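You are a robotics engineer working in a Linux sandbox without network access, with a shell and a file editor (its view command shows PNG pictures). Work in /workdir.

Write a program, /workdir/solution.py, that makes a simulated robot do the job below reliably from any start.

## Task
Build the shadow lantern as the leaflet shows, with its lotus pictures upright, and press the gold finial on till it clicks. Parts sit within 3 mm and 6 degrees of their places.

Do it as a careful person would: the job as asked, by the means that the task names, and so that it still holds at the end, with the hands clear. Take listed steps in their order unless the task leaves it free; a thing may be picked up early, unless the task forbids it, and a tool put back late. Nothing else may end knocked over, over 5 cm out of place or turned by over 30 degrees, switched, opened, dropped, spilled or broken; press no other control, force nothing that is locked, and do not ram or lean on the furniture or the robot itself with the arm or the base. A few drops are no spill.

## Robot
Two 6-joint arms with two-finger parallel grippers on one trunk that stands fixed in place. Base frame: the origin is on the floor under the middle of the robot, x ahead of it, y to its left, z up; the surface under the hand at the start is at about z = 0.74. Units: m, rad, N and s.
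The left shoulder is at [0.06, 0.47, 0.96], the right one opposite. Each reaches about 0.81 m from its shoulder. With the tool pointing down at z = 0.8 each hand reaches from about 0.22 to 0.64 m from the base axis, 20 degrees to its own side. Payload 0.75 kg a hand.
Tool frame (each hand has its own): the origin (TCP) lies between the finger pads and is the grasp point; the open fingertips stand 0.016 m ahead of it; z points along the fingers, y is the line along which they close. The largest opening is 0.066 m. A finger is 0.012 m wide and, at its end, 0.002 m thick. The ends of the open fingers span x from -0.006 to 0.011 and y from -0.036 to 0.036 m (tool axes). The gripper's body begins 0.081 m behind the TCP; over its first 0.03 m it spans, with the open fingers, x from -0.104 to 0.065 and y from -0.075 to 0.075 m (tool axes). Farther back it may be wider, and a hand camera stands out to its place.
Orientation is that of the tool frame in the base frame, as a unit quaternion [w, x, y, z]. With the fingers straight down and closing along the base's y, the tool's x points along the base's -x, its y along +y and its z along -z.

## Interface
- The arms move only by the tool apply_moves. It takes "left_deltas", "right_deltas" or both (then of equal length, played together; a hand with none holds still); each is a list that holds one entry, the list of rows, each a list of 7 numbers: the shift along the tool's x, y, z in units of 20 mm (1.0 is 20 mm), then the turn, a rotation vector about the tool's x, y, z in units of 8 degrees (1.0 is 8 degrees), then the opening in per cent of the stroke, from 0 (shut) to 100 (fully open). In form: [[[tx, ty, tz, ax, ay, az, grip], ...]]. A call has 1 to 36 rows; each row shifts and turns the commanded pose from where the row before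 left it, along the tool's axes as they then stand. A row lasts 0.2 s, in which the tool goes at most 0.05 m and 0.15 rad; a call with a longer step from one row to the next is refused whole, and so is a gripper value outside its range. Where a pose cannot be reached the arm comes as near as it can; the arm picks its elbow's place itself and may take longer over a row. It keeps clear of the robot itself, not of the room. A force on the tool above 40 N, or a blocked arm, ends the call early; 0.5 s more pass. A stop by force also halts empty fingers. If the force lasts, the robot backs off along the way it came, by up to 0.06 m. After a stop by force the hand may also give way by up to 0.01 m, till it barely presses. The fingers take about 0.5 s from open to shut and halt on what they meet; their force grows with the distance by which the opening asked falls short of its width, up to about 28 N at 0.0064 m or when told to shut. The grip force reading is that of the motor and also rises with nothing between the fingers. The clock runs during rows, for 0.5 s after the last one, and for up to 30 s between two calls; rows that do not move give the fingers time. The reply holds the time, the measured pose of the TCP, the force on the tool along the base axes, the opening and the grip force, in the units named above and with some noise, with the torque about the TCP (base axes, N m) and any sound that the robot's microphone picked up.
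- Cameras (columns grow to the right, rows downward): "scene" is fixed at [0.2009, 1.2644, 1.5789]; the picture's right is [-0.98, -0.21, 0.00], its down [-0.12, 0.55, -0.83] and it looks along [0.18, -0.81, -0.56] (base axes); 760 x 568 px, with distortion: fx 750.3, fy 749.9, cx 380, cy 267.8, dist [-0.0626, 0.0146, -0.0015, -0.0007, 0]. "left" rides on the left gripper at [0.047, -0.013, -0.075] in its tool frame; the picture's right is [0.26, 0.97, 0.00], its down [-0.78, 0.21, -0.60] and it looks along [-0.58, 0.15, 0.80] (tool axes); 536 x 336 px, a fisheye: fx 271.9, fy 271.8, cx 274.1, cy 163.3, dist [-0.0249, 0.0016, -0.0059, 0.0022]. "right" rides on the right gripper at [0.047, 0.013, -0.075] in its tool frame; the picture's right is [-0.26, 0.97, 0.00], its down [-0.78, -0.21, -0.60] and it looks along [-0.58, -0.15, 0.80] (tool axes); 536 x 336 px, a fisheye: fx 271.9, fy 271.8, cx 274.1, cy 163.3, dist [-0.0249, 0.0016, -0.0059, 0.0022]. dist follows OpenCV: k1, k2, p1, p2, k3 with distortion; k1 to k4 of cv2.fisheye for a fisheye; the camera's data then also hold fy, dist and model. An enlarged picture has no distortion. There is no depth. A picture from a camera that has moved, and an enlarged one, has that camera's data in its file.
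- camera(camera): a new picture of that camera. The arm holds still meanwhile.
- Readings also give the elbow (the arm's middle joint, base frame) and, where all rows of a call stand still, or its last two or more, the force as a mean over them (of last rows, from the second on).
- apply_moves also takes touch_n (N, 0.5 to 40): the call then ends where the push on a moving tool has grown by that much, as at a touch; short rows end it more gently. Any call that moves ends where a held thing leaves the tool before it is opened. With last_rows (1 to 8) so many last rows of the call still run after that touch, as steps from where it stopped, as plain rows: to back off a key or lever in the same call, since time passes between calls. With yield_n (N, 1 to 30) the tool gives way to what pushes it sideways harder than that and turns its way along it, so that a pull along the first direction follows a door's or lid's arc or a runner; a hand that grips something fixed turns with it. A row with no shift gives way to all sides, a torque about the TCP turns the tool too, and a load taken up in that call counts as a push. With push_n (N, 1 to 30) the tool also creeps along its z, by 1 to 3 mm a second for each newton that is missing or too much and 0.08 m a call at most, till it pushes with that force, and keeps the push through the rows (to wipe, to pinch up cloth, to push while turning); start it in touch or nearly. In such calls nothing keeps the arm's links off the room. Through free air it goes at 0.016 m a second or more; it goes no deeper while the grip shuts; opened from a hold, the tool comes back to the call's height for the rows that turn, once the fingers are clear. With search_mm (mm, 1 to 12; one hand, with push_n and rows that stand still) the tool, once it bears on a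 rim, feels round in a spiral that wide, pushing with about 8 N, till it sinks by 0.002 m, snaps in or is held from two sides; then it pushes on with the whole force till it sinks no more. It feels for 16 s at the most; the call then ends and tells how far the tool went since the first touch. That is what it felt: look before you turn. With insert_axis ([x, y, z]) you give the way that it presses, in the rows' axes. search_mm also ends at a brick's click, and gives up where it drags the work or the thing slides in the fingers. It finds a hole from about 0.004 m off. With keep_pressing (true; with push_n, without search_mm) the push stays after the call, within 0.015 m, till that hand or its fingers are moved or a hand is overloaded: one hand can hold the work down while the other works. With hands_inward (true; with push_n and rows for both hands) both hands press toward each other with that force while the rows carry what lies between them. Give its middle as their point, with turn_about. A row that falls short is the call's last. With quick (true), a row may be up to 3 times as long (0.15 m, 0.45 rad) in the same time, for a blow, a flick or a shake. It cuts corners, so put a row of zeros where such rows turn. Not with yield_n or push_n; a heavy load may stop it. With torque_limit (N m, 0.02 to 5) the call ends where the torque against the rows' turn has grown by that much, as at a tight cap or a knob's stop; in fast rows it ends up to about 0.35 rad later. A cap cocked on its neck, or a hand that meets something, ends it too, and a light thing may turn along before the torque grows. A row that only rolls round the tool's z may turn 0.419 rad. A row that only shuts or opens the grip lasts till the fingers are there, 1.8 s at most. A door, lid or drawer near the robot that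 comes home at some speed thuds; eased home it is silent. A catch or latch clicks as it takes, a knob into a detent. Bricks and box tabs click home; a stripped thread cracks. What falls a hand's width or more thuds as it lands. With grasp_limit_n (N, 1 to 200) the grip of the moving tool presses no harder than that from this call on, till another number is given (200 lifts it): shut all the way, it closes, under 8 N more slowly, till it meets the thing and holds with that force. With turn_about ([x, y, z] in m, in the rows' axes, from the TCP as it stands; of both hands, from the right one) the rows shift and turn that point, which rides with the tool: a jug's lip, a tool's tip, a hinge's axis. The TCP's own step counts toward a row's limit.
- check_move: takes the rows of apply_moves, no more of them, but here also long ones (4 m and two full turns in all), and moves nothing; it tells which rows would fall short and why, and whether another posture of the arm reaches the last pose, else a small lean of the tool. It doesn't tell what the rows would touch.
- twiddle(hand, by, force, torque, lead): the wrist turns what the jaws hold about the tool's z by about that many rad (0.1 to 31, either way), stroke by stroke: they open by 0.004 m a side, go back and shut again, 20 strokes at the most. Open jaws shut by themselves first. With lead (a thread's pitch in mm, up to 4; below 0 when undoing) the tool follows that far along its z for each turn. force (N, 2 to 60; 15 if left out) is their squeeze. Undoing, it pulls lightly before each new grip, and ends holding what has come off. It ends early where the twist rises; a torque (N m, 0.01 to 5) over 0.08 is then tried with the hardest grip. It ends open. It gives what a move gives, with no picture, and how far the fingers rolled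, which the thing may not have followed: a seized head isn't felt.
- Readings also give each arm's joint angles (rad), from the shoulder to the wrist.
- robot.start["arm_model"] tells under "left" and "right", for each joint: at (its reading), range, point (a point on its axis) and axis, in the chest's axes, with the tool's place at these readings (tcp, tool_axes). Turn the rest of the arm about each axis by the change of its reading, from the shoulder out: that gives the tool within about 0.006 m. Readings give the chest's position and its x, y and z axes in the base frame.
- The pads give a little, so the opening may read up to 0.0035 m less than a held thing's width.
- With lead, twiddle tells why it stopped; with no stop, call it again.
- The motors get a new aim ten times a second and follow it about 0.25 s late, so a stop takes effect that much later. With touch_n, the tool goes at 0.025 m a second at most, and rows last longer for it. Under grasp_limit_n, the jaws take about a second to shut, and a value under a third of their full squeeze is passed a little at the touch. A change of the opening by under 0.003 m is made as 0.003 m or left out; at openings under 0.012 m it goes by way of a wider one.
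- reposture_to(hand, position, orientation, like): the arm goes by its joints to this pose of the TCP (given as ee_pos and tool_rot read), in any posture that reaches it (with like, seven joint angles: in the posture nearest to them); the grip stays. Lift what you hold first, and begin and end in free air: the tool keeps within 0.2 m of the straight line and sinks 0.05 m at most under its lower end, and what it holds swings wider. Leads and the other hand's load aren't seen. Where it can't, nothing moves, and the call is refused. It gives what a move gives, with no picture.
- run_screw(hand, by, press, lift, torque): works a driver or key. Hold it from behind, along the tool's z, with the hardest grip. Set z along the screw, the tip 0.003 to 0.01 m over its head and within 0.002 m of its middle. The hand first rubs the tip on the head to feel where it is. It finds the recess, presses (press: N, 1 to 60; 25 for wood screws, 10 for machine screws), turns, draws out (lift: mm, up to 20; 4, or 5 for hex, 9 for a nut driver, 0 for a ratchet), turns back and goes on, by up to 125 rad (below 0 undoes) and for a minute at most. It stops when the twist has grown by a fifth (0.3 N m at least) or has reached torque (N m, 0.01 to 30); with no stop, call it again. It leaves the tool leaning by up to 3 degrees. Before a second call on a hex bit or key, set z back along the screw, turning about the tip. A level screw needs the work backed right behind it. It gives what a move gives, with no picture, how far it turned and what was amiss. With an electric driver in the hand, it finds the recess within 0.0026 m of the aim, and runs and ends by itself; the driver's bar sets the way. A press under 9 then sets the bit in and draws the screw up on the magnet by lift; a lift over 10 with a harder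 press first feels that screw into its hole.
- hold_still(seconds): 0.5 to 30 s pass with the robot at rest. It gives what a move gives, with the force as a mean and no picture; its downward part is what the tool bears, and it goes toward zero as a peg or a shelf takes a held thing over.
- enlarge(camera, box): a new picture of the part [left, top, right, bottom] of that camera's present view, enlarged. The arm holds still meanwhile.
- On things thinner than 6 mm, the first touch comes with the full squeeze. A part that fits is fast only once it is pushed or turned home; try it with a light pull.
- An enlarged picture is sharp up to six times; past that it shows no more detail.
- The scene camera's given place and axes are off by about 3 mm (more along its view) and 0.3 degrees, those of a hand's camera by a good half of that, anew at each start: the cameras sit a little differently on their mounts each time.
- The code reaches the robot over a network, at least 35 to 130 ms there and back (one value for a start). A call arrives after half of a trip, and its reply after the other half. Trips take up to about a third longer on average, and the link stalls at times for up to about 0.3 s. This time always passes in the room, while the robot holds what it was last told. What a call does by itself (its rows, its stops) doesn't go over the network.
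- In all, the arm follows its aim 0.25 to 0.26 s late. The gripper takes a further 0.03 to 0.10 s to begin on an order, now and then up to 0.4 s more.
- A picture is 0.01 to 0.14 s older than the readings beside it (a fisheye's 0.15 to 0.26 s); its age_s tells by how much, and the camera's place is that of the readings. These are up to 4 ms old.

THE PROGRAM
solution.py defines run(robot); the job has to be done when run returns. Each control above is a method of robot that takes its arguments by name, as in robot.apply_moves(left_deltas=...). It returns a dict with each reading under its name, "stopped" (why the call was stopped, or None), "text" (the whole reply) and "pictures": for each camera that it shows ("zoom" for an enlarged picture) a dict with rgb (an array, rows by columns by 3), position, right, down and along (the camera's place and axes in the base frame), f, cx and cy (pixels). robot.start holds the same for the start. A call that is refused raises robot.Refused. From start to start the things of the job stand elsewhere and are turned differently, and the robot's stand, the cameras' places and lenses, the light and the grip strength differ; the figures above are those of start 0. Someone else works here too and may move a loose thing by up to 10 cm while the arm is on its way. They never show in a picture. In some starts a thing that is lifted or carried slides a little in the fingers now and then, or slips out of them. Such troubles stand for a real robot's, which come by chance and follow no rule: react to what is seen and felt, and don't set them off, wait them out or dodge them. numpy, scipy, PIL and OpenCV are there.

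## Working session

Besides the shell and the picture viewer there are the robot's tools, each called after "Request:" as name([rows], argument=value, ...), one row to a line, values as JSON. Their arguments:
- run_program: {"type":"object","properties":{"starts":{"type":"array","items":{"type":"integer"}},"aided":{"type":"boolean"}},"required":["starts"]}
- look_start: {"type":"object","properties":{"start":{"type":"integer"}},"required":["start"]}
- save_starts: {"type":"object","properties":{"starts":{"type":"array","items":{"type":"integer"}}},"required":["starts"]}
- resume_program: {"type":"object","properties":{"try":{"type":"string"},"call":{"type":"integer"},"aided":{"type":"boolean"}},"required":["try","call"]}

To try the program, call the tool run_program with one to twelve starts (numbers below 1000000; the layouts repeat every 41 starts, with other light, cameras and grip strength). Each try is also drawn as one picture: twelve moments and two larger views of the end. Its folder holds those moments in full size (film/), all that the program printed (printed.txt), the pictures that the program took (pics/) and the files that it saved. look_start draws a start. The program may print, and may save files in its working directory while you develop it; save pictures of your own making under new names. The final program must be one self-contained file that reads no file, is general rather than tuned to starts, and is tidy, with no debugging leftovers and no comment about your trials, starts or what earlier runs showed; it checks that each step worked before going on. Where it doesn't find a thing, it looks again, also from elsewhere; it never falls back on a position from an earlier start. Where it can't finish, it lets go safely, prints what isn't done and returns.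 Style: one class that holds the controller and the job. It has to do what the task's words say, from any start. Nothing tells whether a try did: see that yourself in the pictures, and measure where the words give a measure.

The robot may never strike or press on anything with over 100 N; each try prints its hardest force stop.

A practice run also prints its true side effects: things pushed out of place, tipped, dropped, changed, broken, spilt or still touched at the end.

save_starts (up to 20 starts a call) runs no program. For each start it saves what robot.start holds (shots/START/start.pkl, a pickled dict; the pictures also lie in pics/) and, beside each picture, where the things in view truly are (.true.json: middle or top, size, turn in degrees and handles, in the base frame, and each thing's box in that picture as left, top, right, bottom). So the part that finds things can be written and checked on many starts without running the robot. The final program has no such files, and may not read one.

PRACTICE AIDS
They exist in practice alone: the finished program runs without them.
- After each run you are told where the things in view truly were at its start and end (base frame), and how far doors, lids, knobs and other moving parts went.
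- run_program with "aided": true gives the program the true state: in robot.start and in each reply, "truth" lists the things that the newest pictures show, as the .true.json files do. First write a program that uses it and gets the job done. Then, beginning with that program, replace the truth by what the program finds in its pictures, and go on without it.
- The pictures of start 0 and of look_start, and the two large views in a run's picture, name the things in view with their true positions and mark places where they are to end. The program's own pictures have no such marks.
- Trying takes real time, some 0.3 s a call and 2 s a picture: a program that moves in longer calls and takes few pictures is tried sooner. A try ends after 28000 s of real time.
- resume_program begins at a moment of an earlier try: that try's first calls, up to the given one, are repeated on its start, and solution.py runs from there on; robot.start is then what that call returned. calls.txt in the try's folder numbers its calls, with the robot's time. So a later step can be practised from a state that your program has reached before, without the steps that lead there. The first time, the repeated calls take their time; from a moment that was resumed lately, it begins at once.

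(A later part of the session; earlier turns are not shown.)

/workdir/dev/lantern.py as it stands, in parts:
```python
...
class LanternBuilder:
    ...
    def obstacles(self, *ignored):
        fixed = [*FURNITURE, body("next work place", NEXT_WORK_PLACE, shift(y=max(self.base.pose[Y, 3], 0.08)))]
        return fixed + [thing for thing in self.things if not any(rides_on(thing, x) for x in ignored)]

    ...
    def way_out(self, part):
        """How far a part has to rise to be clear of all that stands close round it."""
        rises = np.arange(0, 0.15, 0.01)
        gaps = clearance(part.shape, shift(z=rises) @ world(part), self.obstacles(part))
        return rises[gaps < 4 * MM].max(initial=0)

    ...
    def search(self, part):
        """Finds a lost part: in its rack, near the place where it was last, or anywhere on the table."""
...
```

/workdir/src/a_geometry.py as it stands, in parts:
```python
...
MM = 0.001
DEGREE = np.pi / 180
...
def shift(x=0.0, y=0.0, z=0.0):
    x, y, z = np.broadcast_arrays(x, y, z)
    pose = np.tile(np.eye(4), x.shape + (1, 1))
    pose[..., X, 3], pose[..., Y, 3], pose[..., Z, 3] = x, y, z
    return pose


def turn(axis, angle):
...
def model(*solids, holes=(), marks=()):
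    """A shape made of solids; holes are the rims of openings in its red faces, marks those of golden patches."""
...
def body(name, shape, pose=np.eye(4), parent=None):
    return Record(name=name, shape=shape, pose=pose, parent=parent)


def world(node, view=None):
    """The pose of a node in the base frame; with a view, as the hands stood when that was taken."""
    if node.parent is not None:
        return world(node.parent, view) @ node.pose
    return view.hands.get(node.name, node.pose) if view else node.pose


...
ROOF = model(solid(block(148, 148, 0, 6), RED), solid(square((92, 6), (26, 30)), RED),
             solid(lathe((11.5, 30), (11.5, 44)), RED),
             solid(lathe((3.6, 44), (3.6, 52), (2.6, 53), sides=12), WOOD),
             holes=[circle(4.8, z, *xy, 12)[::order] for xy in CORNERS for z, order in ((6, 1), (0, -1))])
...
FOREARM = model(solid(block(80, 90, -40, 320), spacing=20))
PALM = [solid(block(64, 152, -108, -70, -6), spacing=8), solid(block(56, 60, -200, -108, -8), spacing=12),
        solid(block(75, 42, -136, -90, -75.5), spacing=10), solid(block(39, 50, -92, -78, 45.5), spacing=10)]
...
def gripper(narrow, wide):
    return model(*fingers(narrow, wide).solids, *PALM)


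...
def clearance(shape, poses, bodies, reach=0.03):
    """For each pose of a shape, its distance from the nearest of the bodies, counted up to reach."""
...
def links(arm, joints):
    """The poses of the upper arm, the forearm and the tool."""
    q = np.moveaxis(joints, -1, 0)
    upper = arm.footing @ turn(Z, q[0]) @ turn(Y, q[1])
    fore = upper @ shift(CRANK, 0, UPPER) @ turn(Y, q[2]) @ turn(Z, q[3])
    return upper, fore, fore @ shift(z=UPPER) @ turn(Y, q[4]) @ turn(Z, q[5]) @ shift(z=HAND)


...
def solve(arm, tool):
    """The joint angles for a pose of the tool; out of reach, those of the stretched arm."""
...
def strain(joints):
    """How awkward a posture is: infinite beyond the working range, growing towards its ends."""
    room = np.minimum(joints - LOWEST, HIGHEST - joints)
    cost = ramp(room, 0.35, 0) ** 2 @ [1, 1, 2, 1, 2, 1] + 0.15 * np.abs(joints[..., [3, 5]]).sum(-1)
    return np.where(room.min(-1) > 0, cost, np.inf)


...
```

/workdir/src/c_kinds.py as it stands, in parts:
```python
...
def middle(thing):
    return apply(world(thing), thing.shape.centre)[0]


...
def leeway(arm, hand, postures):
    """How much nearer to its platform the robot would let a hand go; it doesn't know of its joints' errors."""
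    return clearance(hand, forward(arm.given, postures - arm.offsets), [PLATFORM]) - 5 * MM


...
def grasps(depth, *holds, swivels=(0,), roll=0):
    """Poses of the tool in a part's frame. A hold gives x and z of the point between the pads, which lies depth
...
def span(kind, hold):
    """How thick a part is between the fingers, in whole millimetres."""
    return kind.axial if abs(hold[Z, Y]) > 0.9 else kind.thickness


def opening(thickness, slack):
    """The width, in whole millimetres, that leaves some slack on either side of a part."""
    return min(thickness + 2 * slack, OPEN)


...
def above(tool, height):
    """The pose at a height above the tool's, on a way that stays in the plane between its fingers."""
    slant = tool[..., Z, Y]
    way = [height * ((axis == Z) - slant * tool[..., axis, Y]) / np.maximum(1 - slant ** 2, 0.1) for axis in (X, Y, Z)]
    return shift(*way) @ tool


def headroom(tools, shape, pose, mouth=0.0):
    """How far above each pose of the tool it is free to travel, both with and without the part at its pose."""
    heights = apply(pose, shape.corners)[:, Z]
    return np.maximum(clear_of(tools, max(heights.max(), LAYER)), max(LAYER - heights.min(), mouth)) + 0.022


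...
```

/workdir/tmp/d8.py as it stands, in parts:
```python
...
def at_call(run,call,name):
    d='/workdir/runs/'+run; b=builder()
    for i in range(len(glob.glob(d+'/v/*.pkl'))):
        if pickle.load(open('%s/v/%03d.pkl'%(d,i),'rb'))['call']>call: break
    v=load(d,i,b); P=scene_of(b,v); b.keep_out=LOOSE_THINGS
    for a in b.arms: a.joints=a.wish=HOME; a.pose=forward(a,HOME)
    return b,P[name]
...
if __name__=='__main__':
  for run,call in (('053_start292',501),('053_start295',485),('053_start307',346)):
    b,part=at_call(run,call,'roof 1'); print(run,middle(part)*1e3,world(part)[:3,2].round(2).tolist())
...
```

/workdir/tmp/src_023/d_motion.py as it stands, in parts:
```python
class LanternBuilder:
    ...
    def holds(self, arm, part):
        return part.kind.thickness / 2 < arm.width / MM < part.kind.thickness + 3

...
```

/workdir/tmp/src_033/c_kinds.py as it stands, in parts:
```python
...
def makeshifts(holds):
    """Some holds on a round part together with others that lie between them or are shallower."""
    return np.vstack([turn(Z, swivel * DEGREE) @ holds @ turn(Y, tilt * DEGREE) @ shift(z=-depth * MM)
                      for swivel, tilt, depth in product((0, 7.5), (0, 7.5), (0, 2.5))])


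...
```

```bash
cd /workdir && cat src/g_job.py
```

```text
    # Handling the parts.

    def forget(self, part):
        """Notes that a part is no longer where it was thought to be."""
        attach(part, None)
        if part in self.things:
            self.things.remove(part)

    def search(self, part):
        """Finds a lost part: in its rack, near the place where it was last, or anywhere on the table."""
        if part.parent is not None:
            self.relocate(part.parent)
            if self.examine(part, leaning(part.pose), 0.012):
                return
        centre = np.append(middle(part)[:2], TABLE)
        self.keep_out = LOOSE_THINGS + [body("trace", part.shape, world(part))] * (part in self.things)
        self.forget(part)
        arm = self.nearest(centre)
        self.park(self.other(arm))
        views = self.look_round(arm, around(centre, 0.08), around(centre, 0.17), 0.33, (0, 35), 3, [])
        if not self.find(part, views):
            self.take_stock()
        self.keep_out = LOOSE_THINGS

    def still_there(self, arm, part):
        """A last look at a part from just above it."""
        view = self.snap(arm, outline(part, 0.01))
        return (edge_points(view, part, self.things).telling.sum() < 60
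                or self.locate([view], [part], [part.pose], 0.003, spread(0.7, 0.3, 0.3, 0.5)) > 0.25)

    def take_hold(self, arm, part, tool):
        """Comes down on a resting part and grips it; returns the pose of the tool and the free one above it."""
        self.attempts.append(tool)
        hold = inverse(world(part)) @ tool
        top = shift(z=headroom(tool, part.shape, world(part), self.way_out(part))) @ tool
        self.park(self.other(arm))
        self.reach(arm, solve(arm, top))
        self.open_fingers(arm, self.widest(arm, part, tool))
        self.glide(arm, above(tool, clear_of(tool, outline(part)[:, Z].max() + 0.01)), 0.015, pause=3)
        if not self.still_there(arm, part):
            raise RuntimeError(f"the {part.name} has been moved")
        tool = world(part) @ hold
        self.settle(arm, above(tool, clear_of(tool, outline(part)[:, Z].max())), arm.pose)
        self.glide(arm, above(tool, 0.01), pause=0)
        self.settle(arm, tool, above(tool, 0.01))
        self.grip(arm, part)
        return tool, top

    def pick(self, part, seat):
        """Picks up a resting part by a grasp that suits the rest of its way."""
        arm, tool = self.plan_pick(part, seat)
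        tool, top = self.take_hold(arm, part, tool)
        self.glide(arm, shift(z=0.02) @ tool, pause=0)
        self.glide(arm, top, 0.015, pause=0)

    def draw_board(self, panel, stretch):
        """Slides the panel board nearer by a stretch, holding it by one of its panels."""
        board, slot = panel.parent, panel.pose
        if not self.examine(panel, leaning(slot), 0.009):
            raise RuntimeError(f"the {panel.name} is not in its rack")
        options = self.pick_options(panel)
        side, *index = np.unravel_index(options.costs.argmin(), options.costs.shape)
        arm, pull = self.arms[side], shift(*-stretch * board.pose[:3, Y])
        tool, top = self.take_hold(arm, panel, options.tools[tuple(index)])
        try:
            self.glide(arm, shift(*-0.01 * board.pose[:3, Y]) @ pull @ tool, 0.003, pause=3)
            self.glide(arm, pull @ tool, pause=2)
        finally:
            self.release(arm)
            board.pose, panel.pose, panel.parent = pull @ board.pose, slot, board
        self.glide(arm, pull @ top, 0.015)
        self.relocate(board)

    def make_room(self, part):
        """Draws the panel board a little nearer if its panels bar the way to a part behind them."""
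        panels = [panel for panel in self.parts if panel.shape is PANEL and panel.parent not in (None, self.base)]
        if panels and part not in panels and length(middle(part) - middle(panels[0].parent)) < 0.35:
            board = panels[0].parent
            stretch = 0.032 - length((board.pose - board.found)[:3, 3])
            riders = [thing for thing in self.parts if thing.parent is None and thing is not part
                      and outside(BOARD, apply(inverse(board.pose), middle(thing) * [1, 1, 0] + [0, 0, 0.745])) < 0.02]
            for rider in riders:
                attach(rider, board)
            try:
                if self.is_screened(part, board, stretch):
                    self.draw_board(min(panels, key=lambda panel: length(middle(panel) - middle(part))
                                        + 0.05 * self.pick_options(panel).costs.min()), stretch)
            finally:
                for rider in riders:
                    attach(rider, None)

    def fit_load(self, views, part, carriers, enough):
        """Fits a load, which may have slid in the fingers, and what carries its seat to some views, the last of
        them from the hand that holds it; tells whether they were seen clearly enough."""
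        before = [(node, node.pose) for node in [part, *carriers]]
        free = [(part, np.array([3 * MM, MM, 3 * MM, 1.5 * DEGREE, 4 * DEGREE, 1.5 * DEGREE]))]
        for carrier in carriers[:1]:
            free.append((carrier, spread(2, 0.01, 0.001, 1.5) if carrier is self.base else spread(1.5, 0.7, 0.4, 1.5)))
            self.locate(views, carriers, [carrier.pose, *yawed(carrier.pose, -3, 3, 6)], 0.008, free[1][1])
            fit(views[:-1], carriers, [(view, spread(1, 1, 0.2, 0.2)) for view in views[:-1]], self.things)
        for most, radius in (20, 0.012), (100, 0.03):
            pivots = turn(Y, np.array(sorted(range(-most, most + 1, 4), key=abs)) * DEGREE)
            if self.locate(views, [part], pivots @ before[0][1], radius, free[0][1], 4) > 0.6:
                break
        free += [(view, spread(1, 1, 0.2, 0.2)) for view in views[:-1]] + [(views[-1], spread(0.3, 0.3, 0.08, 0.08))]
        fit(views, [part, *carriers], free, self.things, (2 * MM, 1.2 * MM, 0.8 * MM, 0.8 * MM))
        if all(agreement(views, things, self.things) > enough for things in ([part], carriers) if things):
            return True
        for node, pose in before:
            node.pose = pose
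        return False

    def sight_load(self, arm, seat, count, enough=0.45):
        """Looks at the load and its seat with both hands, the free one from so many new sides."""
        part, watcher = arm.load, self.other(arm)
        carriers = [seat.parent] if seat and seat.parent else []
        carriers += [thing for thing in self.things if thing.shape is POST and thing.parent in carriers]
        focus = np.vstack([outline(part), outline(part)[::2]])
        if carriers:
            mouth = apply(shift(z=seat.mouth) @ world(seat), around(np.zeros(3), min(part.shape.radius, 0.055)))
            ground = apply(world(carriers[0]), around(np.array([0, 0, 0.028]), 0.04 + 0.4 * part.shape.radius))
            focus = np.vstack([focus, mouth, mouth, ground])
        frame = np.vstack([focus + 0.012 * side for side in np.vstack([np.eye(3), -np.eye(3)])])
        views = self.look_round(watcher, focus, frame, 0.12 + 0.7 * np.ptp(focus, axis=0).max(), (45, 85), count,
                                [part, *carriers], arm.pose[:3, Y])
        views = [*(views or [self.snap(watcher, frame)]), self.snap(arm, frame)]
        seen = self.fit_load(views, part, carriers, enough)
        if seen and turn_over_if_wrong(views, part, self.things):
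            raise RuntimeError(f"the {part.name} is held the wrong way round")
        return seen

    def hand_over(self, giver, way):
        """Passes the load to the other hand in the air."""
        part, taker = giver.load, self.other(giver)
        self.park(taker)
        self.reach(giver, solve(giver, way.tool))
        if not self.sight_load(giver, None, 2):
            raise RuntimeError(f"the {part.name} was not seen clearly")
        self.reach(taker, solve(taker, world(part) @ way.take @ shift(z=-0.05)))
        self.open_fingers(taker, opening(part.kind.thickness, 8))
        self.glide(taker, world(part) @ way.take @ shift(z=-0.012), 0.01, pause=0)
        self.settle(taker, world(part) @ way.take, world(part) @ way.take @ shift(z=-0.012))
        self.grip(taker, part)
        self.release(giver)
        self.glide(giver, giver.pose @ shift(z=-0.05), 0.01, pause=0)
        self.park(giver)

    def place(self, arm, way):
        """Puts the load on a seat and lets go of it. It has to be seen entering the seat; from then on the seat
        guides it, and it is only drawn back if it is felt or seen to stick."""
        part, seat = arm.load, way.seat
        spot = inverse(world(seat)) @ way.tool @ part.pose
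        drop = spot[Z, 3] if seat.parent else 0
        spot[:3, 3] = 0

        def tool(height=0.0):
            return shift(z=height) @ world(seat) @ spot @ inverse(part.pose)

        def looks_right(height, guided, count):
            held, goal = part.pose, shift(z=height) @ world(seat) @ spot
            seen = self.sight_load(arm, seat, count, 0.25)
            miss, part.pose = world(part) - goal, held
            if guided:
                return miss[Z, 3] < 8 * MM
            return seen and length(miss[:2, 3]) < 3.5 * MM and miss[Z, 3] < 4 * MM and length(miss[:, Z]) < 4 * DEGREE

        def goes_down(height, step, guided):
            arrived = self.lower(arm, tool(height), step)
            return self.clicked or arrived and any(looks_right(height, guided, count) for count in (0, 2))

        self.clicked = False
        self.attempts.append(way.tool)
        lift = headroom(tool(), part.shape, world(seat), seat.mouth)
        self.park(self.other(arm))
        self.reach(arm, solve(arm, tool(lift)))
        arm.reserved = solve(arm, tool(np.array([0, lift / 2, lift])))
        clicks = part.shape is FINIAL and seat.parent
        stages = [(max(drop + bool(clicks) * 4 * MM, seat.mouth - 0.028), 0.006, False)]
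        stages += [(drop, 0.012, True)] * (seat.mouth > 0.03)
        for _ in range(5):
            hover = tool(seat.mouth + 0.017)
            self.glide(arm, hover, 0.008)
            if not self.sight_load(arm, seat, 2):
                raise RuntimeError(f"the {part.name} was not seen clearly")
            if length(difference(tool(seat.mouth + 0.017), hover) / spread(6, 6, 4, 4)) < 1:
                foot = apply(part.pose, np.outer([-0.7, 0.7], [part.shape.high[X], 0, 0]))
                self.settle(arm, tool(seat.mouth + 0.005), tool(seat.mouth + 0.017), foot, 2)
                if all(goes_down(*stage) for stage in stages):
                    break
        else:
            raise RuntimeError(f"the {part.name} does not go into its place")
        if clicks:
            self.press(arm, tool())
        top = tool(lift)
        self.release(arm)
        part.pose = world(seat) @ spot
        self.glide(arm, shift(z=0.02) @ forward(arm, arm.wish), pause=0)
        self.glide(arm, top, 0.015, pause=2)
        arm.reserved = []

    def press(self, arm, tool):
        """Presses the load straight down, harder and harder, till it clicks."""
        goal = solve(arm, tool)
        for force in range(4, 33, 4):
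            if not self.clicked:
                self.follow(arm, [goal + yielding(arm, goal, arm.load.pose[:3, 3], np.array([0, 0, -force]))], pause=2)
        self.follow(arm, [goal], pause=2)
        if not self.clicked:
            raise RuntimeError(f"the {arm.load.name} does not click")

    def check_seat(self, part, seat):
        """Looks whether a part sits in its place, from new sides if in doubt, and makes it a piece of the lantern."""
        part.pose, part.parent = seat.pose, seat.parent
        if part not in self.things:
            self.things.append(part)
        frame, centre = outline(part, 0.04), shift(*part.shape.centre)
        poses = shift(z=np.array([0, 5, 10, 15, 24]) * MM) @ seat.pose
        for enough in 0.7, 0.45:
            part.pose = seat.pose
            if enough > 0.5:
                views = [self.snap(arm, frame) for arm in self.arms]
            else:
                arm = self.nearest(middle(part))
                self.park(self.other(arm))
                views = self.look_round(arm, outline(part), frame, 0.17 + part.shape.radius, (25, 70), 3, [part],
                                        world(part)[:3, Y] if part.shape is PANEL else None)
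            fit(views, [seat.parent], [(view, spread(1.5, 1.5, 0.3, 0.3)) for view in views], self.things)
            score = self.locate(views, [part], poses, 0.006, spread(1.5, 2.5, 2, 2), len(poses))
            miss = difference(part.pose @ centre, seat.pose @ centre)
            if score > enough and length(miss[:3]) < 3 * MM and length(miss[3:5]) < 5 * DEGREE:
                part.pose, seat.part = part.pose if part.shape is ROOF else seat.pose, part
                return True
        attach(part, None)
        return False

    def lift_clear(self, arm):
        """Lifts the hand till it is clear of all things."""
        arm.reserved = []
        self.follow(arm, [], pause=3)
        if not arm.load and not arm.grip:
            self.open_fingers(arm, opening(arm.width / MM, 6))
        postures = solve(arm, shift(z=np.arange(0, 0.16, 0.01)) @ forward(arm, arm.wish))
        postures = postures[np.isfinite(strain(postures))]
        if len(postures):
            self.follow(arm, postures[:np.minimum(self.room(arm, postures), 0.02).argmax() + 1])
        if not arm.in_step:
            self.synchronise(arm)

    def recover(self):
        """After a mishap, lifts both hands clear and looks where the base is."""
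        for arm in self.arms:
            self.lift_clear(arm)
        self.relocate(self.base)

    def advance(self, part, seat):
        """Takes a part one step nearer to its seat; tells whether it has arrived."""
        if part.parent not in self.arms:
            over_seat = seat.ready and length((middle(part) - middle(seat))[:2]) < 0.02
            if over_seat and (self.clicked or part.shape is not FINIAL) and self.check_seat(part, seat):
                return True
            if part not in self.things or not self.examine(part, leaning(part.pose), 0.009):
                self.search(part)
            self.make_room(part)
            self.pick(part, seat)
        arm = part.parent
        way = self.plan(part, seat, [(arm, inverse(part.pose)[None], np.zeros(1))])
        if way.seat is None:
            self.hand_over(arm, way)
        else:
            self.place(arm, way)
        return not seat.ready

    def install(self, seat):
        """Brings a part to a seat, going on from the state of things after each mishap."""
        placed = [other.part for other in self.seats]
        part = min((part for part in self.parts if part.kind is seat.kind and part not in placed),
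                   key=lambda part: length(middle(part) - self.nearest(middle(part)).shoulder))
        troubled = False
        for _ in range(12):
            try:
                if troubled:
                    self.recover()
                troubled = False
                if self.advance(part, seat):
                    return
            except RuntimeError as mishap:
                print(f"Trying again, since {mishap}.")
                troubled = True
        raise LookupError(f"the {part.name} could not be put in its place")

    def inspect_posts(self):
        """Makes sure that no post has left its hole while the panels went in."""
        for seat in self.seats:
            if seat.name == "post" and not any(self.check_seat(seat.part, seat) for _ in range(3)):
                seat.part = None
                raise LookupError("a post has left its hole and cannot get back past the panels")

    def build(self):
        """Fills the seats in the leaflet's order; of equal ones, that farthest from the arms comes first."""
        def rank(seat):
            point = world(seat)[:3, 3]
            return list(KINDS).index(seat.name), -length(point - self.nearest(point).shoulder)

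        roof, top = self.seats[-2:]
        for seat in sorted(self.seats, key=rank):
            if seat.name == "post" and self.will_be_hemmed_in(self.parts[-1]):
                self.install(top)
            if seat is roof:
                self.inspect_posts()
            if seat is top and not top.ready:
                top.parent, top.pose, top.ready = roof.part, inverse(roof.pose) @ top.pose, True
            if not seat.part:
                self.install(seat)

    def put_aside(self, arm):
        """Sets the load down on the nearest free spot that the arm can reach, or else on whatever lies below it."""
        part = arm.load
        for spot in sorted(self.free_spots(part, (0, 90, 180)), key=lambda spot: length(spot[:3, 3] - middle(part))):
            costs, tools = self.seating(arm, part, inverse(part.pose)[None], Record(pose=spot, parent=None, mouth=0.0))
            if np.isfinite(costs[0]) and self.travel(arm, solve(arm, shift(z=0.1) @ tools[0])):
                break
        top, corners = arm.pose, apply(world(part), part.shape.corners)
        self.lower(arm, shift(z=(self.floor(corners) - corners[:, Z]).max()) @ top, 0.015)
        self.release(arm)
        self.glide(arm, top, 0.015)

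    def withdraw(self):
        """Empties both hands and takes them clear of the work."""
        for arm in self.arms:
            try:
                self.lift_clear(arm)
                if arm.load:
                    self.put_aside(arm)
                self.park(arm)
            except (RuntimeError, self.robot.Refused) as mishap:
                print(f"The {arm.name} hand stays where it is, since {mishap}.")

    def run(self):
        try:
            for arm in self.arms:
                self.synchronise(arm)
            self.calibrate()
            self.take_stock()
            self.build()
        except (LookupError, RuntimeError, self.robot.Refused) as failure:
            print(f"Giving up, since {failure}.")
        self.withdraw()
        missing = [seat.name for seat in self.seats if not seat.part]
        print("Not in place: " + ", ".join(missing) + "." if missing else "The lantern is built.")


def run(robot):
    LanternBuilder(robot).run()
```

```bash
cd /workdir && grep -h -B1 "TURNED drum" runs/053_*/log.txt | grep sign | cut -c1-150; echo; grep -h "sign drum" runs/053_*/log.txt | python3 -c "
import sys,re,numpy as np
v=[]
for l in sys.stdin:
    m=re.search(r'(\[\[.*\]\])',l); a=np.array(eval(m[1])).sum(1); v.append(round(a[1]-a[0],2))
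print(sorted(v))"; cat src/e_survey.py
```

```text
  621 #226      sign drum 1 [[-0.0, -0.0], [-0.0, 0.46]] ['v91', 'v92']
  716 #263     sign drum 1 [[-0.33, -0.18], [0.0, 0.0]] ['v99', 'v100']
  385 #138     sign drum 1 [[-0.35, -0.35], [0.0, 0.0]] ['v56', 'v57']
  487 #180     sign drum 1 [[-0.0, -0.0], [-0.0, 0.47]] ['v66', 'v67']
  739 #275      sign drum 1 [[-0.0, -0.35], [-0.0, -0.0]] ['v106', 'v107']

[np.float64(-1.19), np.float64(-1.13), np.float64(-1.12), np.float64(-1.1), np.float64(-1.07), np.float64(-1.06), np.float64(-1.06), np.float64(-1.06), np.float64(-1.05), np.float64(-1.04), np.float64(-1.04), np.float64(-1.03), np.float64(-1.03), np.float64(-1.02), np.float64(-1.0), np.float64(-1.0), np.float64(-1.0), np.float64(-0.99), np.float64(-0.99), np.float64(-0.99), np.float64(-0.99), np.float64(-0.99), np.float64(-0.98), np.float64(-0.97), np.float64(-0.94), np.float64(-0.92), np.float64(-0.9), np.float64(-0.86), np.float64(-0.86), np.float64(-0.86), np.float64(-0.83), np.float64(-0.82), np.float64(-0.8), np.float64(-0.78), np.float64(-0.78), np.float64(-0.73), np.float64(-0.69), np.float64(-0.67), np.float64(-0.65), np.float64(-0.64), np.float64(-0.6), np.float64(-0.6), np.float64(-0.59), np.float64(-0.58), np.float64(-0.58), np.float64(-0.58), np.float64(-0.55), np.float64(-0.54), np.float64(-0.54), np.float64(-0.54), np.float64(-0.53), np.float64(-0.52), np.float64(-0.52), np.float64(-0.51), np.float64(-0.49), np.float64(-0.47), np.float64(-0.47), np.float64(-0.46), np.float64(-0.43), np.float64(-0.42), np.float64(-0.36), np.float64(-0.33), np.float64(-0.33), np.float64(-0.32), np.float64(-0.32), np.float64(-0.31), np.float64(-0.31), np.float64(-0.31), np.float64(-0.3), np.float64(-0.29), np.float64(-0.27), np.float64(-0.27), np.float64(-0.27), np.float64(-0.25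), np.float64(-0.25), np.float64(-0.22), np.float64(-0.21), np.float64(-0.2), np.float64(-0.2), np.float64(-0.2), np.float64(-0.19), np.float64(-0.18), np.float64(-0.17), np.float64(-0.16), np.float64(-0.16), np.float64(-0.16), np.float64(-0.13), np.float64(-0.12), np.float64(-0.11), np.float64(-0.06), np.float64(-0.06), np.float64(-0.01), np.float64(0.0), np.float64(0.0), np.float64(0.0), np.float64(0.0), np.float64(0.0), np.float64(0.0), np.float64(0.0), np.float64(0.0), np.float64(0.0), np.float64(0.0), np.float64(0.0), np.float64(0.0), np.float64(0.0), np.float64(0.0), np.float64(0.0), np.float64(0.0), np.float64(0.02), np.float64(0.09), np.float64(0.35), np.float64(0.46), np.float64(0.47), np.float64(0.51), np.float64(0.7)]

    # Calibration and survey.

    def sight_base(self, view, doubt):
        """The pose of the base in a view whose own pose is in doubt by so many metres, or None."""
        trial, results = body("trial", BASE), []
        if self.base in self.things:
            guesses = [yawed(self.base.pose, -12, 12, 6) if doubt > 0.02 else [self.base.pose]]
        else:
            spots = patches([view], RED, 0.027, 0.13, [], 3)
            guesses = [yawed(shift(x, y, TABLE), first, first + 84, 6) for x, y, _ in spots for first in (-45, -135)]
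        known, self.things = self.things, []
        for poses in guesses:
            score = self.locate([view], [trial], poses, doubt, spread(30, 30, 5, 5), 3)
            results.append((score, inverse(view.pose) @ trial.pose))
        self.things = known
        score, seen = max(results, key=lambda result: result[0], default=(0, None))
        return seen if score > 0.55 else None

    def adjust(self, sightings):
        """Finds the arms' errors and the pose of the base that best explain all sightings of the base; tells whether
        they do."""
        start = self.base.pose
        own_priors = [np.full(6, 0.04), spread(2, 2, 0.2, 0.2), spread(2, 2, 0.3, 0.01)]
        priors = np.concatenate([spread(200, 0.01, 0.001, 30), *own_priors, *own_priors])

        def misses(values):
            result = [values / priors]
            for arm, errors in zip(self.arms, values[6:].reshape(2, -1)):
                true = corrected(arm, errors)
                for joints, seen in sightings[arm.name]:
                    base = forward(true, joints + true.offsets) @ true.mount @ seen
                    result.append(difference(base, nudged(start, values[:6])) / spread(0.4, 0.4, 0.12, 0.12))
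            return np.concatenate(result)

        rough = least_squares(misses, 0 * priors, x_scale=priors).x
        values = least_squares(misses, rough, x_scale=priors, loss="soft_l1", f_scale=2).x
        self.base.pose = nudged(start, values[:6])
        for arm, errors in zip(self.arms, values[6:].reshape(2, -1)):
            arm.wish = arm.wish + errors[:6] - arm.offsets
            vars(arm).update(vars(corrected(arm, errors)))
        self.note(self.reply)
        return np.abs(misses(values)).max() < 8

    def gather_sightings(self, arm, sightings, count):
        """Looks at the base from new postures till the arm has so many sightings; tells whether they all agree."""
        own, earlier, misses = sightings[arm.name], [], 0
        while len(own) < count:
            found = self.base in self.things
            doubt = 0.06 if len(own) < 2 else 0.03 if len(own) < 4 else 0.012
            centre = self.base.pose[:3, 3] + [0, 0, 0.02] if found else np.array([0.45, 0.07, TABLE])
            points = around(centre, 0.1 + doubt if found else 0.25)
            distance, slopes = (0.27, (0, 55)) if own else (0.36, (0, 35))
            self.vantage(arm, points, distance, slopes, partial(novelty, arm, centre, earlier))
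            earlier.append(arm.joints)
            view = self.snap(arm, points)
            seen = self.sight_base(view, doubt)
            misses = misses + 1 if seen is None else 0
            if misses == 4:
                return False
            if seen is not None:
                if not found:
                    guess = view.pose @ seen
                    self.base.pose = shift(*guess[:2, 3], TABLE) @ turn(Z, np.arctan2(guess[Y, X], guess[X, X]))
                    self.things.append(self.base)
                own.append((arm.joints - arm.offsets, seen))
                if not self.adjust(sightings):
                    return False
        return True

    def calibrate(self):
        """Learns from the base where the tools and cameras truly are. The first arm looks once more at the end, so
        that it shows if the base was moved in between."""
        left, right = self.arms
        for _ in range(4):
            self.things, sightings = [], {arm.name: [] for arm in self.arms}
            self.adjust(sightings)
            for arm, count in (left, 8), (right, 9), (left, 9):
                self.park(self.other(arm))
                if not self.gather_sightings(arm, sightings, count):
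                    break
            else:
                return
        raise LookupError("the lantern base was not found")

    def overview(self):
        """Pictures of the whole table, each part of it from several sides."""
        views = []
        for arm in self.arms:
            self.park(self.other(arm))
            side = np.sign(arm.shoulder[Y])
            cells = np.array(list(product(np.arange(0.2, 0.7, 0.04), 0.06 + side * np.arange(0, 0.57, 0.04), [TABLE])))
            earlier = []

            def gain(cameras):
                rays = directions(cameras[:, :3, 3], cells)
                worth = in_band(arm, cameras, cells) * ramp(rays[..., Z], 0.55, 0.8)
                for seen, old_rays in earlier:
                    worth *= 1 - seen * (1 - 0.4 * ramp(length(rays - old_rays), 0, 0.5))
                return worth

            for x, y in (0.33, 0.4), (0.55, 0.4), (0.55, 0.18), (0.33, 0.18), (0.44, 0.3):
                centre = np.array([[x, 0.06 + side * y, TABLE]])
                if self.vantage(arm, centre, 0.36, (0, 40), lambda cameras, _: 25 * gain(cameras).mean(1)):
                    camera = arm.pose @ arm.mount
                    earlier.append((in_band(arm, camera, cells), directions(camera[:3, 3], cells)))
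                    views += self.panorama(arm)
        return views

    def floor(self, points):
        """The height of the table, board or base under each of the points."""
        level = points * [1, 1, 0] + [0, 0, TABLE + 0.005]
        heights = np.full(len(points), TABLE)
        for thing in self.things:
            if thing.shape is BOARD or thing.shape is BASE:
                top = TABLE + (0.01 if thing.shape is BOARD else 0.027)
                heights[outside(thing.shape, apply(inverse(thing.pose), level)) < 0] = top
        return heights

    def spots(self, views, cue, count):
        return patches(views, *cue, [thing for thing in self.things if thing.shape is not BOARD], count)

    def find(self, part, views):
        """Examines the spots where the views suggest a loose part; takes it into the scene if it is there."""
        spots = [(rank, x, y, cue[2]) for cue in part.kind.cues
                 for rank, (x, y, _) in enumerate(self.spots(views, cue, 3))]
        for _, x, y, size in sorted(spots, key=lambda spot: spot[0]):
            poses = [resting(part.shape, stance, x, y, self.floor) for stance in part.kind.stances]
            if self.examine(part, poses, 0.012 + size / 5):
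                self.things.append(part)
                return True
        return False

    def find_board(self, views, kind, rack_shape, slots):
        """Looks for the board whose rack holds the parts of a kind."""
        board = body(kind + " board", BOARD)
        parts = [part for part in self.parts if part.kind is KINDS[kind]]
        group = [board, body(kind + " rack", rack_shape, parent=board), *parts]
        for part, slot in zip(parts, slots):
            part.pose, part.parent = shift(*np.array([*slot, 10]) * MM), board
        results = []
        for x, y, _ in self.spots(views, (WOOD, 0.01, 0.24), 3):
            board.pose = shift(x, y, TABLE) @ turn(Z, -np.pi / 2)
            if self.floor(board.pose[None, :3, 3])[0] == TABLE:
                near = showing(views, board, self.things, 8)
                score = self.locate(near, group, yawed(board.pose, -20, 20, 4), 0.07, spread(10, 2, 0.2, 3), 1)
                results.append((score, board.pose))
        score, board.pose = max(results, key=lambda result: result[0], default=(0, None))
        if score > 0.45:
            board.found = board.pose
            self.things += group

    def find_leaflet(self, views):
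        leaflet = body("leaflet", LEAFLET, shift(0.7, self.base.pose[Y, 3], TABLE) @ turn(Z, -np.pi / 2))
        near = showing(views, leaflet, self.things, 8)
        self.locate(near, [leaflet], yawed(leaflet.pose, -24, 24, 6), 0.16, spread(20, 2, 0.3, 5))
        score = self.locate(near, [leaflet], [leaflet.pose], 0.03, spread(10, 2, 0.5, 3))
        if score > 0.3:
            self.things.append(leaflet)

    def relocate(self, thing):
        """Finds the base or a board anew, with what stands in it, in case it has been moved."""
        arm = min(self.arms, key=lambda arm: (arm.load is not None, length(arm.shoulder - middle(thing))))
        group = [thing] + [other for other in self.things if other.parent is thing]
        before, frame = thing.pose, around(middle(thing), thing.shape.radius + 0.1)
        self.park(self.other(arm))
        for _ in range(2):
            views = self.look_round(arm, around(middle(thing), 0.1), frame, 0.36, (0, 50), 2, group)
            self.locate(views, group, [before, *yawed(before, -30, 30, 5)], 0.11, spread(20, 0.01, 0.001, 5))
            if self.locate(views, group, [thing.pose], 0.02, spread(5, 0.01, 0.001, 3)) > 0.45:
                return
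            thing.pose = before

    def take_stock(self):
        """Finds the leaflet, the boards and all parts, looking at the table from new sides while some are missing."""
        views = []
        for _ in range(4):
            views = self.overview() + views[:20]
            known = [thing.name for thing in self.things]
            if "leaflet" not in known:
                self.find_leaflet(views)
            for kind, rack, slots in ("post", POST_RACK, POST_SLOTS), ("panel", PANEL_RACK, PANEL_SLOTS):
                if kind + " board" not in known:
                    self.find_board(views, kind, rack, slots)
            if sum(thing.shape is BOARD or thing.shape is LEAFLET for thing in self.things) == 3:
                self.keep_out = LOOSE_THINGS
                missing = [part for part in self.parts if part not in self.things]
                if all([self.find(part, views) for part in sorted(missing, key=lambda part: -part.shape.radius)]):
                    return
        raise LookupError("not everything was found on the table")
```

```bash
cd /workdir/tmp && cat > d10.py <<'EOF'
from d8 import *
def why(b,part,holds):
    pose=world(part); tools=((pose@part.kind.turns)[:,None]@holds).reshape(-1,4,4); th=span(part.kind,holds[0]); hand=gripper(th,opening(th,3)); obs=b.obstacles(part)
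    for arm in b.arms:
        q=solve(arm,tools); ok=np.isfinite(strain(q)); g=clearance(hand,tools,obs,.012); f=clearance(FOREARM,links(arm,q)[1],obs)-.015; lw=leeway(arm,hand,q)+2*MM
        both=ok&(g>MM)&(f>MM)&(lw>MM); flat=tools[both]
        if not len(flat): print('  ',arm.name,'none'); continue
        lifts=np.outer([0,.1,.4,1],headroom(flat,part.shape,pose,b.way_out(part)))
        P=solve(arm,np.vstack([shift(z=lifts)@flat,above(flat,.85*lifts[2:])])); S=strain(P)
        for k in np.argsort(S[0])[:6]:
            _,fore,tool=links(arm,P[:,k]); G=np.minimum(clearance(hand,tool,obs,.012),clearance(FOREARM,fore,obs)-.015)
            print('  ',arm.name,'at',flat[k,:3,3]*1e3,'zz %.2f slant %.2f'%(flat[k,Z,Z],flat[k,Z,Y]),'lift %.0f'%(lifts[3,k]*1e3),'strain',S[:,k],'gap',G*1e3,'ptp %.1f'%np.ptp(P[:,k,3]))
for run,call in (('053_start292',501),('053_start295',485),('053_start307',346)):
    b,part=at_call(run,call,'roof 1'); print(run,middle(part)*1e3,world(part)[:3,2].round(2).tolist(),'out',b.way_out(part))
    why(b,part,part.kind.makeshifts[0])
    sq=grasps(3,(62,3,90,90),roll=90)
    H=np.vstack([shift(y=y*MM)@sq@turn(Y,s*DEGREE) for y,s in product((-62,-45,-22,0,22,45,62),range(-90,91,10))]); H=H[clearance(model(*PALM),H,[body('r',ROOF)])>.005]
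    print('  richer'); why(b,part,H)
EOF
OMP_NUM_THREADS=1 python3 d10.py; sed -n 272,348p ../src/a_geometry.py
```

```text
053_start292 [277.5 305.4 772.4] [-0.48, -0.24, -0.84] out 0.0
   left at [286.2 237.1 814.9] zz -0.47 slant 0.84 lift 78 strain [0.2 0.2 0.2 0.2 0.2 0.6] gap [  6.9  12.   12.   12.  -10.8   4.8] ptp 0.2
   left at [261.2 243.7 827.3] zz -0.38 slant 0.84 lift 78 strain [0.4 0.4 0.6 1.2 0.8 inf] gap [  5.6   8.9  10.6  12.  -11.3   7. ] ptp 0.2
   left at [286.2 237.1 814.9] zz -0.38 slant 0.84 lift 78 strain [0.4 0.4 0.6 1.1 0.8 2.1] gap [12.  12.  12.  12.  -3.2 -2.5] ptp 0.2
   left at [315.6 251.8 793.9] zz -0.38 slant -0.84 lift 83 strain [0.6 0.6 0.6 1.  0.7 1.6] gap [ 3.5  6.6 12.  12.  12.  -6.5] ptp 0.2
   left at [281.7 234.9 818.1] zz -0.38 slant -0.84 lift 78 strain [0.7 0.7 0.9 1.5 1.1 inf] gap [ 12.   12.   12.   12.  -10.3   2.4] ptp 0.2
   left at [261.2 243.7 827.3] zz -0.27 slant 0.84 lift 78 strain [1.8 1.9 inf inf inf inf] gap [12.  12.  12.  12.  -4.7 -4.1] ptp 0.2
   right none
  richer
   left at [303.5 245.8 802.5] zz -0.41 slant 0.84 lift 78 strain [0.2 0.2 0.2 0.4 0.3 1. ] gap [ 8.6  8.6  8.6 12.   6.8 -4.4] ptp 0.2
   left at [286.2 237.1 814.9] zz -0.41 slant 0.84 lift 78 strain [0.2 0.2 0.3 0.7 0.4 1.4] gap [11.  12.  12.  12.  -7.1 -1.9] ptp 0.2
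   left at [286.2 237.1 814.9] zz -0.47 slant 0.84 lift 78 strain [0.2 0.2 0.2 0.2 0.2 0.6] gap [  6.9  12.   12.   12.  -10.8   4.8] ptp 0.2
   left at [261.2 243.7 827.3] zz -0.41 slant 0.84 lift 78 strain [0.2 0.3 0.3 0.8 0.5 1.6] gap [  1.8   1.8   6.8  12.  -12.2  10.5] ptp 0.2
   left at [303.5 245.8 802.5] zz -0.47 slant 0.84 lift 78 strain [0.2 0.2 0.2 0.2 0.2 0.4] gap [ 7.   9.4 12.  12.  -6.6 -3.8] ptp 0.2
   left at [286.2 237.1 814.9] zz -0.51 slant 0.84 lift 78 strain [0.3 0.3 0.2 0.2 0.2 0.2] gap [  1.9   1.9   6.2  12.  -14.2  10.8] ptp 0.2
   right at [268.8 228.5 827.3] zz -0.27 slant 0.84 lift 78 strain [1.8 1.7 1.6 1.5 1.1 1. ] gap [ 9.5 10.4 10.4 12.   2.9 -0.8] ptp 0.7
   right at [273.4 230.7 824. ] zz -0.27 slant 0.84 lift 78 strain [1.9 1.9 1.7 1.5 1.2 1. ] gap [ 6.9  6.4  6.  12.   7.4 -0.7] ptp 0.7
   right at [268.8 228.5 827.3] zz -0.27 slant -0.84 lift 78 strain [3.  3.1 inf inf 1.6 1.2] gap [12.  12.  12.  12.  -7.6  1.5] ptp 0.7
   right at [266.2 233.8 827.3] zz -0.27 slant -0.84 lift 78 strain [3.4 inf inf inf 1.7 1.3] gap [12.  12.  12.  12.  -8.6  1.5] ptp 0.7
053_start295 [320.5 173.5 763.2] [-0.43, -0.11, -0.9] out 0.0
   left none
   right none
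  richer
   left none
   right at [281.9 142.5 811.5] zz -0.14 slant -0.90 lift 89 strain [1.1 1.  0.8 0.7 0.9 inf] gap [  2.5  11.3  12.   12.  -19.8 -17.1] ptp 0.5
   right at [306.3 105.4 804.3] zz -0.21 slant -0.90 lift 89 strain [1.1 1.  0.9 0.8 1.6 inf] gap [  1.    9.9  12.   12.  -14.4 -18.6] ptp 6.0
   right at [285.2 137.6 810.6] zz -0.21 slant 0.90 lift 89 strain [1.2 1.2 1.  0.9 inf inf] gap [  2.6   9.4  12.   12.  -22.  -17. ] ptp 6.0
   right at [293.8 124.4 808. ] zz -0.21 slant -0.90 lift 89 strain [1.3 1.2 1.1 0.9 inf inf] gap [  4.7  12.   12.   12.  -23.9 -14.9] ptp 6.0
   right at [281.9 142.5 811.5] zz -0.21 slant -0.90 lift 89 strain [1.5 1.4 1.2 1.2 inf inf] gap [  1.9   6.3  12.   12.  -29.5 -11.4] ptp 6.0
053_start307 [285.2 212.1 772.6] [-0.53, -0.1, -0.84] out 0.0
   left none
   right at [270.1 142.9 817.9] zz -0.14 slant -0.84 lift 78 strain [1.  0.9 0.8 0.8 0.8 1.3] gap [  9.8  12.   12.   12.  -16.9 -18.8] ptp 0.4
  richer
   left none
   right at [261.  141.1 823.9] zz -0.18 slant 0.84 lift 78 strain [0.7 0.7 0.6 0.5 1.  inf] gap [  6.1  10.6  12.   12.  -20.4 -15.5] ptp 0.4
   right at [256.  140.1 827.1] zz -0.18 slant 0.84 lift 78 strain [0.7 0.7 0.6 0.5 1.1 inf] gap [  5.1   5.4  11.1  12.  -19.7 -12.3] ptp 0.4
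   right at [252.8 156.8 827.1] zz -0.18 slant 0.84 lift 78 strain [0.8 0.8 0.6 0.6 1.1 inf] gap [  2.6   2.9   8.7  12.  -21.7 -12.2] ptp 0.4
   right at [256.  140.1 827.1] zz -0.09 slant -0.84 lift 78 strain [0.9 0.9 0.8 0.8 0.8 1. ] gap [ 12.   12.   12.   12.  -19.1 -13.1] ptp 0.3
   right at [270.1 142.9 817.9] zz -0.18 slant -0.84 lift 78 strain [1.  0.9 0.8 0.8 1.1 inf] gap [ 12.   12.   12.   12.  -21.4 -15.3] ptp 0.4
   right at [256.  140.1 827.1] zz -0.18 slant -0.84 lift 78 strain [1.  0.9 0.9 0.8 1.3 inf] gap [  2.3   2.3   2.3  12.  -20.8  -6.2] ptp 0.4

# Kinematics. Joint angles are signed so that both arms share them; the wrist is always bent the same way.

UPPER, CRANK, HAND = 0.3, 0.06, 0.2
CRANK_ANGLE = np.arctan2(CRANK, UPPER)
LOWEST = np.array([-2.2, -1.5, 0.5, -2.95, 0.3, -2.95])
HIGHEST = np.array([2.2, 1.14, 2.6, 2.95, 2.0, 2.95])
HOME = np.array([0, -0.6, 1.85, 0, 1.6, 0])
FRICTION = np.array([6, 11, 8, 3, 3, 6]) * 1e-3
STIFFNESS = np.array([43, 265, 227, 78, 37, 10.4])


def links(arm, joints):
    """The poses of the upper arm, the forearm and the tool."""
    q = np.moveaxis(joints, -1, 0)
    upper = arm.footing @ turn(Z, q[0]) @ turn(Y, q[1])
    fore = upper @ shift(CRANK, 0, UPPER) @ turn(Y, q[2]) @ turn(Z, q[3])
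    return upper, fore, fore @ shift(z=UPPER) @ turn(Y, q[4]) @ turn(Z, q[5]) @ shift(z=HAND)


def forward(arm, joints):
    return links(arm, joints)[2]


def solve(arm, tool):
    """The joint angles for a pose of the tool; out of reach, those of the stretched arm."""
    tool = inverse(arm.footing) @ tool
    x, y, z = np.moveaxis(tool[..., :3, 3] - HAND * tool[..., :3, Z], -1, 0)
    upper = np.hypot(CRANK, UPPER)
    bend = np.arccos(np.clip((x * x + y * y + z * z - upper ** 2 - UPPER ** 2) / (2 * upper * UPPER), -1, 1))
    waist = np.arctan2(y, x)
    lean = np.arctan2(np.hypot(x, y), z) - np.arctan2(UPPER * np.sin(bend), upper + UPPER * np.cos(bend))
    rest = turn(Y, -lean - bend) @ turn(Z, -waist) @ tool
    return np.stack([waist, lean - CRANK_ANGLE, bend + CRANK_ANGLE, np.arctan2(rest[..., Y, Z], rest[..., X, Z]),
                     np.arccos(np.clip(rest[..., Z, Z], -1, 1)), np.arctan2(rest[..., Z, Y], -rest[..., Z, X])], -1)


def strain(joints):
    """How awkward a posture is: infinite beyond the working range, growing towards its ends."""
    room = np.minimum(joints - LOWEST, HIGHEST - joints)
    cost = ramp(room, 0.35, 0) ** 2 @ [1, 1, 2, 1, 2, 1] + 0.15 * np.abs(joints[..., [3, 5]]).sum(-1)
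    return np.where(room.min(-1) > 0, cost, np.inf)


def sag(joints):
    """How far the arm's weight turns each joint beyond its aim."""
    angles = joints[1] + CRANK_ANGLE, joints[1] + joints[2], joints[3], joints[4]
    (upper, slope, roll, wrist), (_, level, straight, ahead) = np.sin(angles), np.cos(angles)
    elbow = 9 * slope + 2.6 * (slope * ahead + level * straight * wrist)
    return 1e-3 * np.array([0, 21 * upper + 0.9 * elbow, elbow, -9 * slope * roll * wrist,
                            4.4 * (level * wrist + slope * straight * ahead), 0])


def yielding(arm, joints, point, forces):
    """For each force, the change of the joints' aims by which a point of the tool pushes with it."""
    places = apply(forward(arm, joints + 1e-4 * np.eye(7, 6, -1)), point)[:, 0]
    return forces @ (places[1:] - places[0]).T / 1e-4 / STIFFNESS


def between(start, end):
    """Closely spaced postures on the straight way from start to end."""
    return np.linspace(start, end, int((np.abs(end - start) * [1, 1, 1, 0.5, 0.5, 0.3]).max() / 0.025) + 2)


def rows_needed(tools):
    """How many rows each step between the poses takes at full speed."""
    steps = difference(tools[1:], tools[:-1])
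    return np.maximum(length(steps[:, :3]) / 0.046, length(steps[:, 3:]) / 0.14)


def paced(arm, start, end):
    """One posture a row on the straight way from start to end, starting and stopping gently."""
    postures = between(start, end)
    times = np.append(0, np.cumsum(rows_needed(forward(arm, postures))))
    progress = np.cumsum([0.4, *np.ones(int(times[-1] * 1.05)), 0.45, 0.15, 0])
    shares = np.interp(progress / progress[-1] * times[-1], times, np.linspace(0, 1, len(times)))
    return start + np.outer(shares, end - start)
```

```bash
cd /workdir && grep -m3 -B3 "examine drum" runs/053_start305/log.txt | cut -c1-170 | head -30; ls runs | sed 's/_start.*//' | uniq -c | tail -22
```

```text
  248 #83    enlarge right 145 -> v41 f 502 
  254 #83    locate [v40,v41] [drum 1] -> 0.809  cpu 1.5
  254 #83     sign drum 1 [[0.3, 0.53], [0.0, -0.0]] ['v40', 'v41']
  254 #83   examine drum 1 list37 -> True [ 352.6 -240.8  749.7] ax[ 0.  -0.3] mine-true [ 0.6 -0.9 -0.3] tilt 0 cpu 1.8
--
  326 #103   enlarge right 213 -> v49 f 763 
  327 #103   locate [v48,v49] [drum 1] -> 0.768  cpu 0.6
  327 #103    sign drum 1 [[0.19, 0.5], [0.0, 0.0]] ['v48', 'v49']
  327 #103  examine drum 1 list5 -> True [ 352.4 -240.2  749.6] ax[ 0.2 -0.6] mine-true [ 0.5 -0.5 -0.4] tilt 0 cpu 0.9
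--
  400 #139    vantage right a(8, 3) -> True  
  401 #140    enlarge right 155 -> v57 f 484 
  403 #140    locate [v56,v57] [drum 1] -> 0.221  cpu 1.6
  403 #140   examine drum 1 list37 -> False [ 218. -196.  740.] ax[0. 0.] mine-true [-244.  260.   -1.] tilt 90 cpu 1.9
      1 027
      1 028
      1 029
      1 030
      6 031
      7 032
     10 033
      2 034
      1 035
      1 036
     10 037
      1 038
      1 039
     12 040
     11 041
     11 042
      2 043
     12 049
     11 050
     12 051
     12 052
     12 053
```

```bash
cd /workdir && cat > tmp/d11.py <<'EOF'
import glob,re,numpy as np
rows=[]
for f in sorted(glob.glob('/workdir/runs/0[345][0-9]_*/log.txt')):
    if f.split('/')[3][:3]<'037': continue
    last=None
    for l in open(f):
        m=re.search(r'locate \[([^\]]*)\] \[([^\]]*)\] -> ([\d.]+)',l)
        if m: 
            n=len(m[1].split(','))
            if not(last and last[3]): last=[n,float(m[3]),m[2],False]
        if 'TURNED' in l and last: last[3]=True
        m=re.search(r'examine (\D+)\d \S+ -> True (.*)',l)
        if m and last:
            e=re.search(r'mine-true \[([^\]]*)\]',l); err=np.linalg.norm([float(x) for x in e[1].split()]) if e else -1
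            rows.append((m[1].strip(),last[0],last[1],err,f.split('/')[3]))
        if 'examine' in l: last=None
print(len(rows))
for k in sorted({r[0] for r in rows}):
    q=[r for r in rows if r[0]==k]; low=[r for r in q if r[2]<=.65]
    print(k,len(q),'low',[('%.2f'%r[2],'%.0f'%r[3]) for r in sorted(low,key=lambda r:r[2])])
EOF
python3 tmp/d11.py
```

```text
896
drum 170 low [('0.51', '1015'), ('0.52', '696'), ('0.53', '765'), ('0.53', '703'), ('0.54', '765'), ('0.55', '765'), ('0.56', '767'), ('0.57', '770'), ('0.58', '9'), ('0.58', '767'), ('0.59', '766'), ('0.60', '767'), ('0.60', '9'), ('0.61', '9'), ('0.62', '9'), ('0.65', '9')]
finial 89 low []
panel 137 low []
post 153 low [('0.51', '41'), ('0.51', '42'), ('0.51', '38'), ('0.52', '41'), ('0.53', '40'), ('0.53', '47'), ('0.54', '38'), ('0.55', '41'), ('0.55', '42'), ('0.56', '43'), ('0.57', '38')]
roof 166 low []
tea light 181 low []
```

```bash
cd /workdir && cat >> tmp/d11.py <<'EOF'
for r in rows:
    if r[2]<=.65: print(r)
EOF
python3 tmp/d11.py | tail -27
```

```text
('post', 4, 0.546, np.float64(41.19538809138712), '040_start91')
('post', 4, 0.547, np.float64(42.0814686055513), '040_start91')
('post', 4, 0.508, np.float64(41.563686073302016), '040_start91')
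('post', 4, 0.517, np.float64(41.375596672434824), '040_start91')
('post', 4, 0.507, np.float64(41.17001335924), '040_start91')
('post', 4, 0.559, np.float64(42.88612829342373), '040_start91')
('post', 4, 0.575, np.float64(38.15796116146669), '040_start91')
('post', 4, 0.512, np.float64(38.2817188746796), '040_start91')
('post', 4, 0.532, np.float64(40.071935316378216), '040_start91')
('post', 4, 0.532, np.float64(46.78397161421848), '040_start91')
('post', 4, 0.542, np.float64(37.963798545456434), '040_start91')
('drum', 4, 0.521, np.float64(696.4189902637636), '053_start292')
('drum', 4, 0.532, np.float64(703.3800821746376), '053_start292')
('drum', 4, 0.546, np.float64(764.789572366151), '053_start292')
('drum', 4, 0.539, np.float64(765.1819456835086), '053_start292')
('drum', 4, 0.531, np.float64(765.3567860808448), '053_start292')
('drum', 4, 0.594, np.float64(766.4669268794316), '053_start292')
('drum', 4, 0.56, np.float64(766.6975740146828), '053_start292')
('drum', 4, 0.584, np.float64(766.9690867303584), '053_start292')
('drum', 4, 0.598, np.float64(766.5542446559148), '053_start292')
('drum', 4, 0.572, np.float64(769.6598599381417), '053_start292')
('drum', 4, 0.506, np.float64(1015.3546523259741), '053_start300')
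('drum', 2, 0.65, np.float64(9.22496612459905), '053_start307')
('drum', 4, 0.579, np.float64(8.521150157109075), '053_start307')
('drum', 4, 0.616, np.float64(8.782938005018593), '053_start307')
('drum', 4, 0.6, np.float64(8.980534505250787), '053_start307')
('drum', 4, 0.61, np.float64(8.84646822183859), '053_start307')
```

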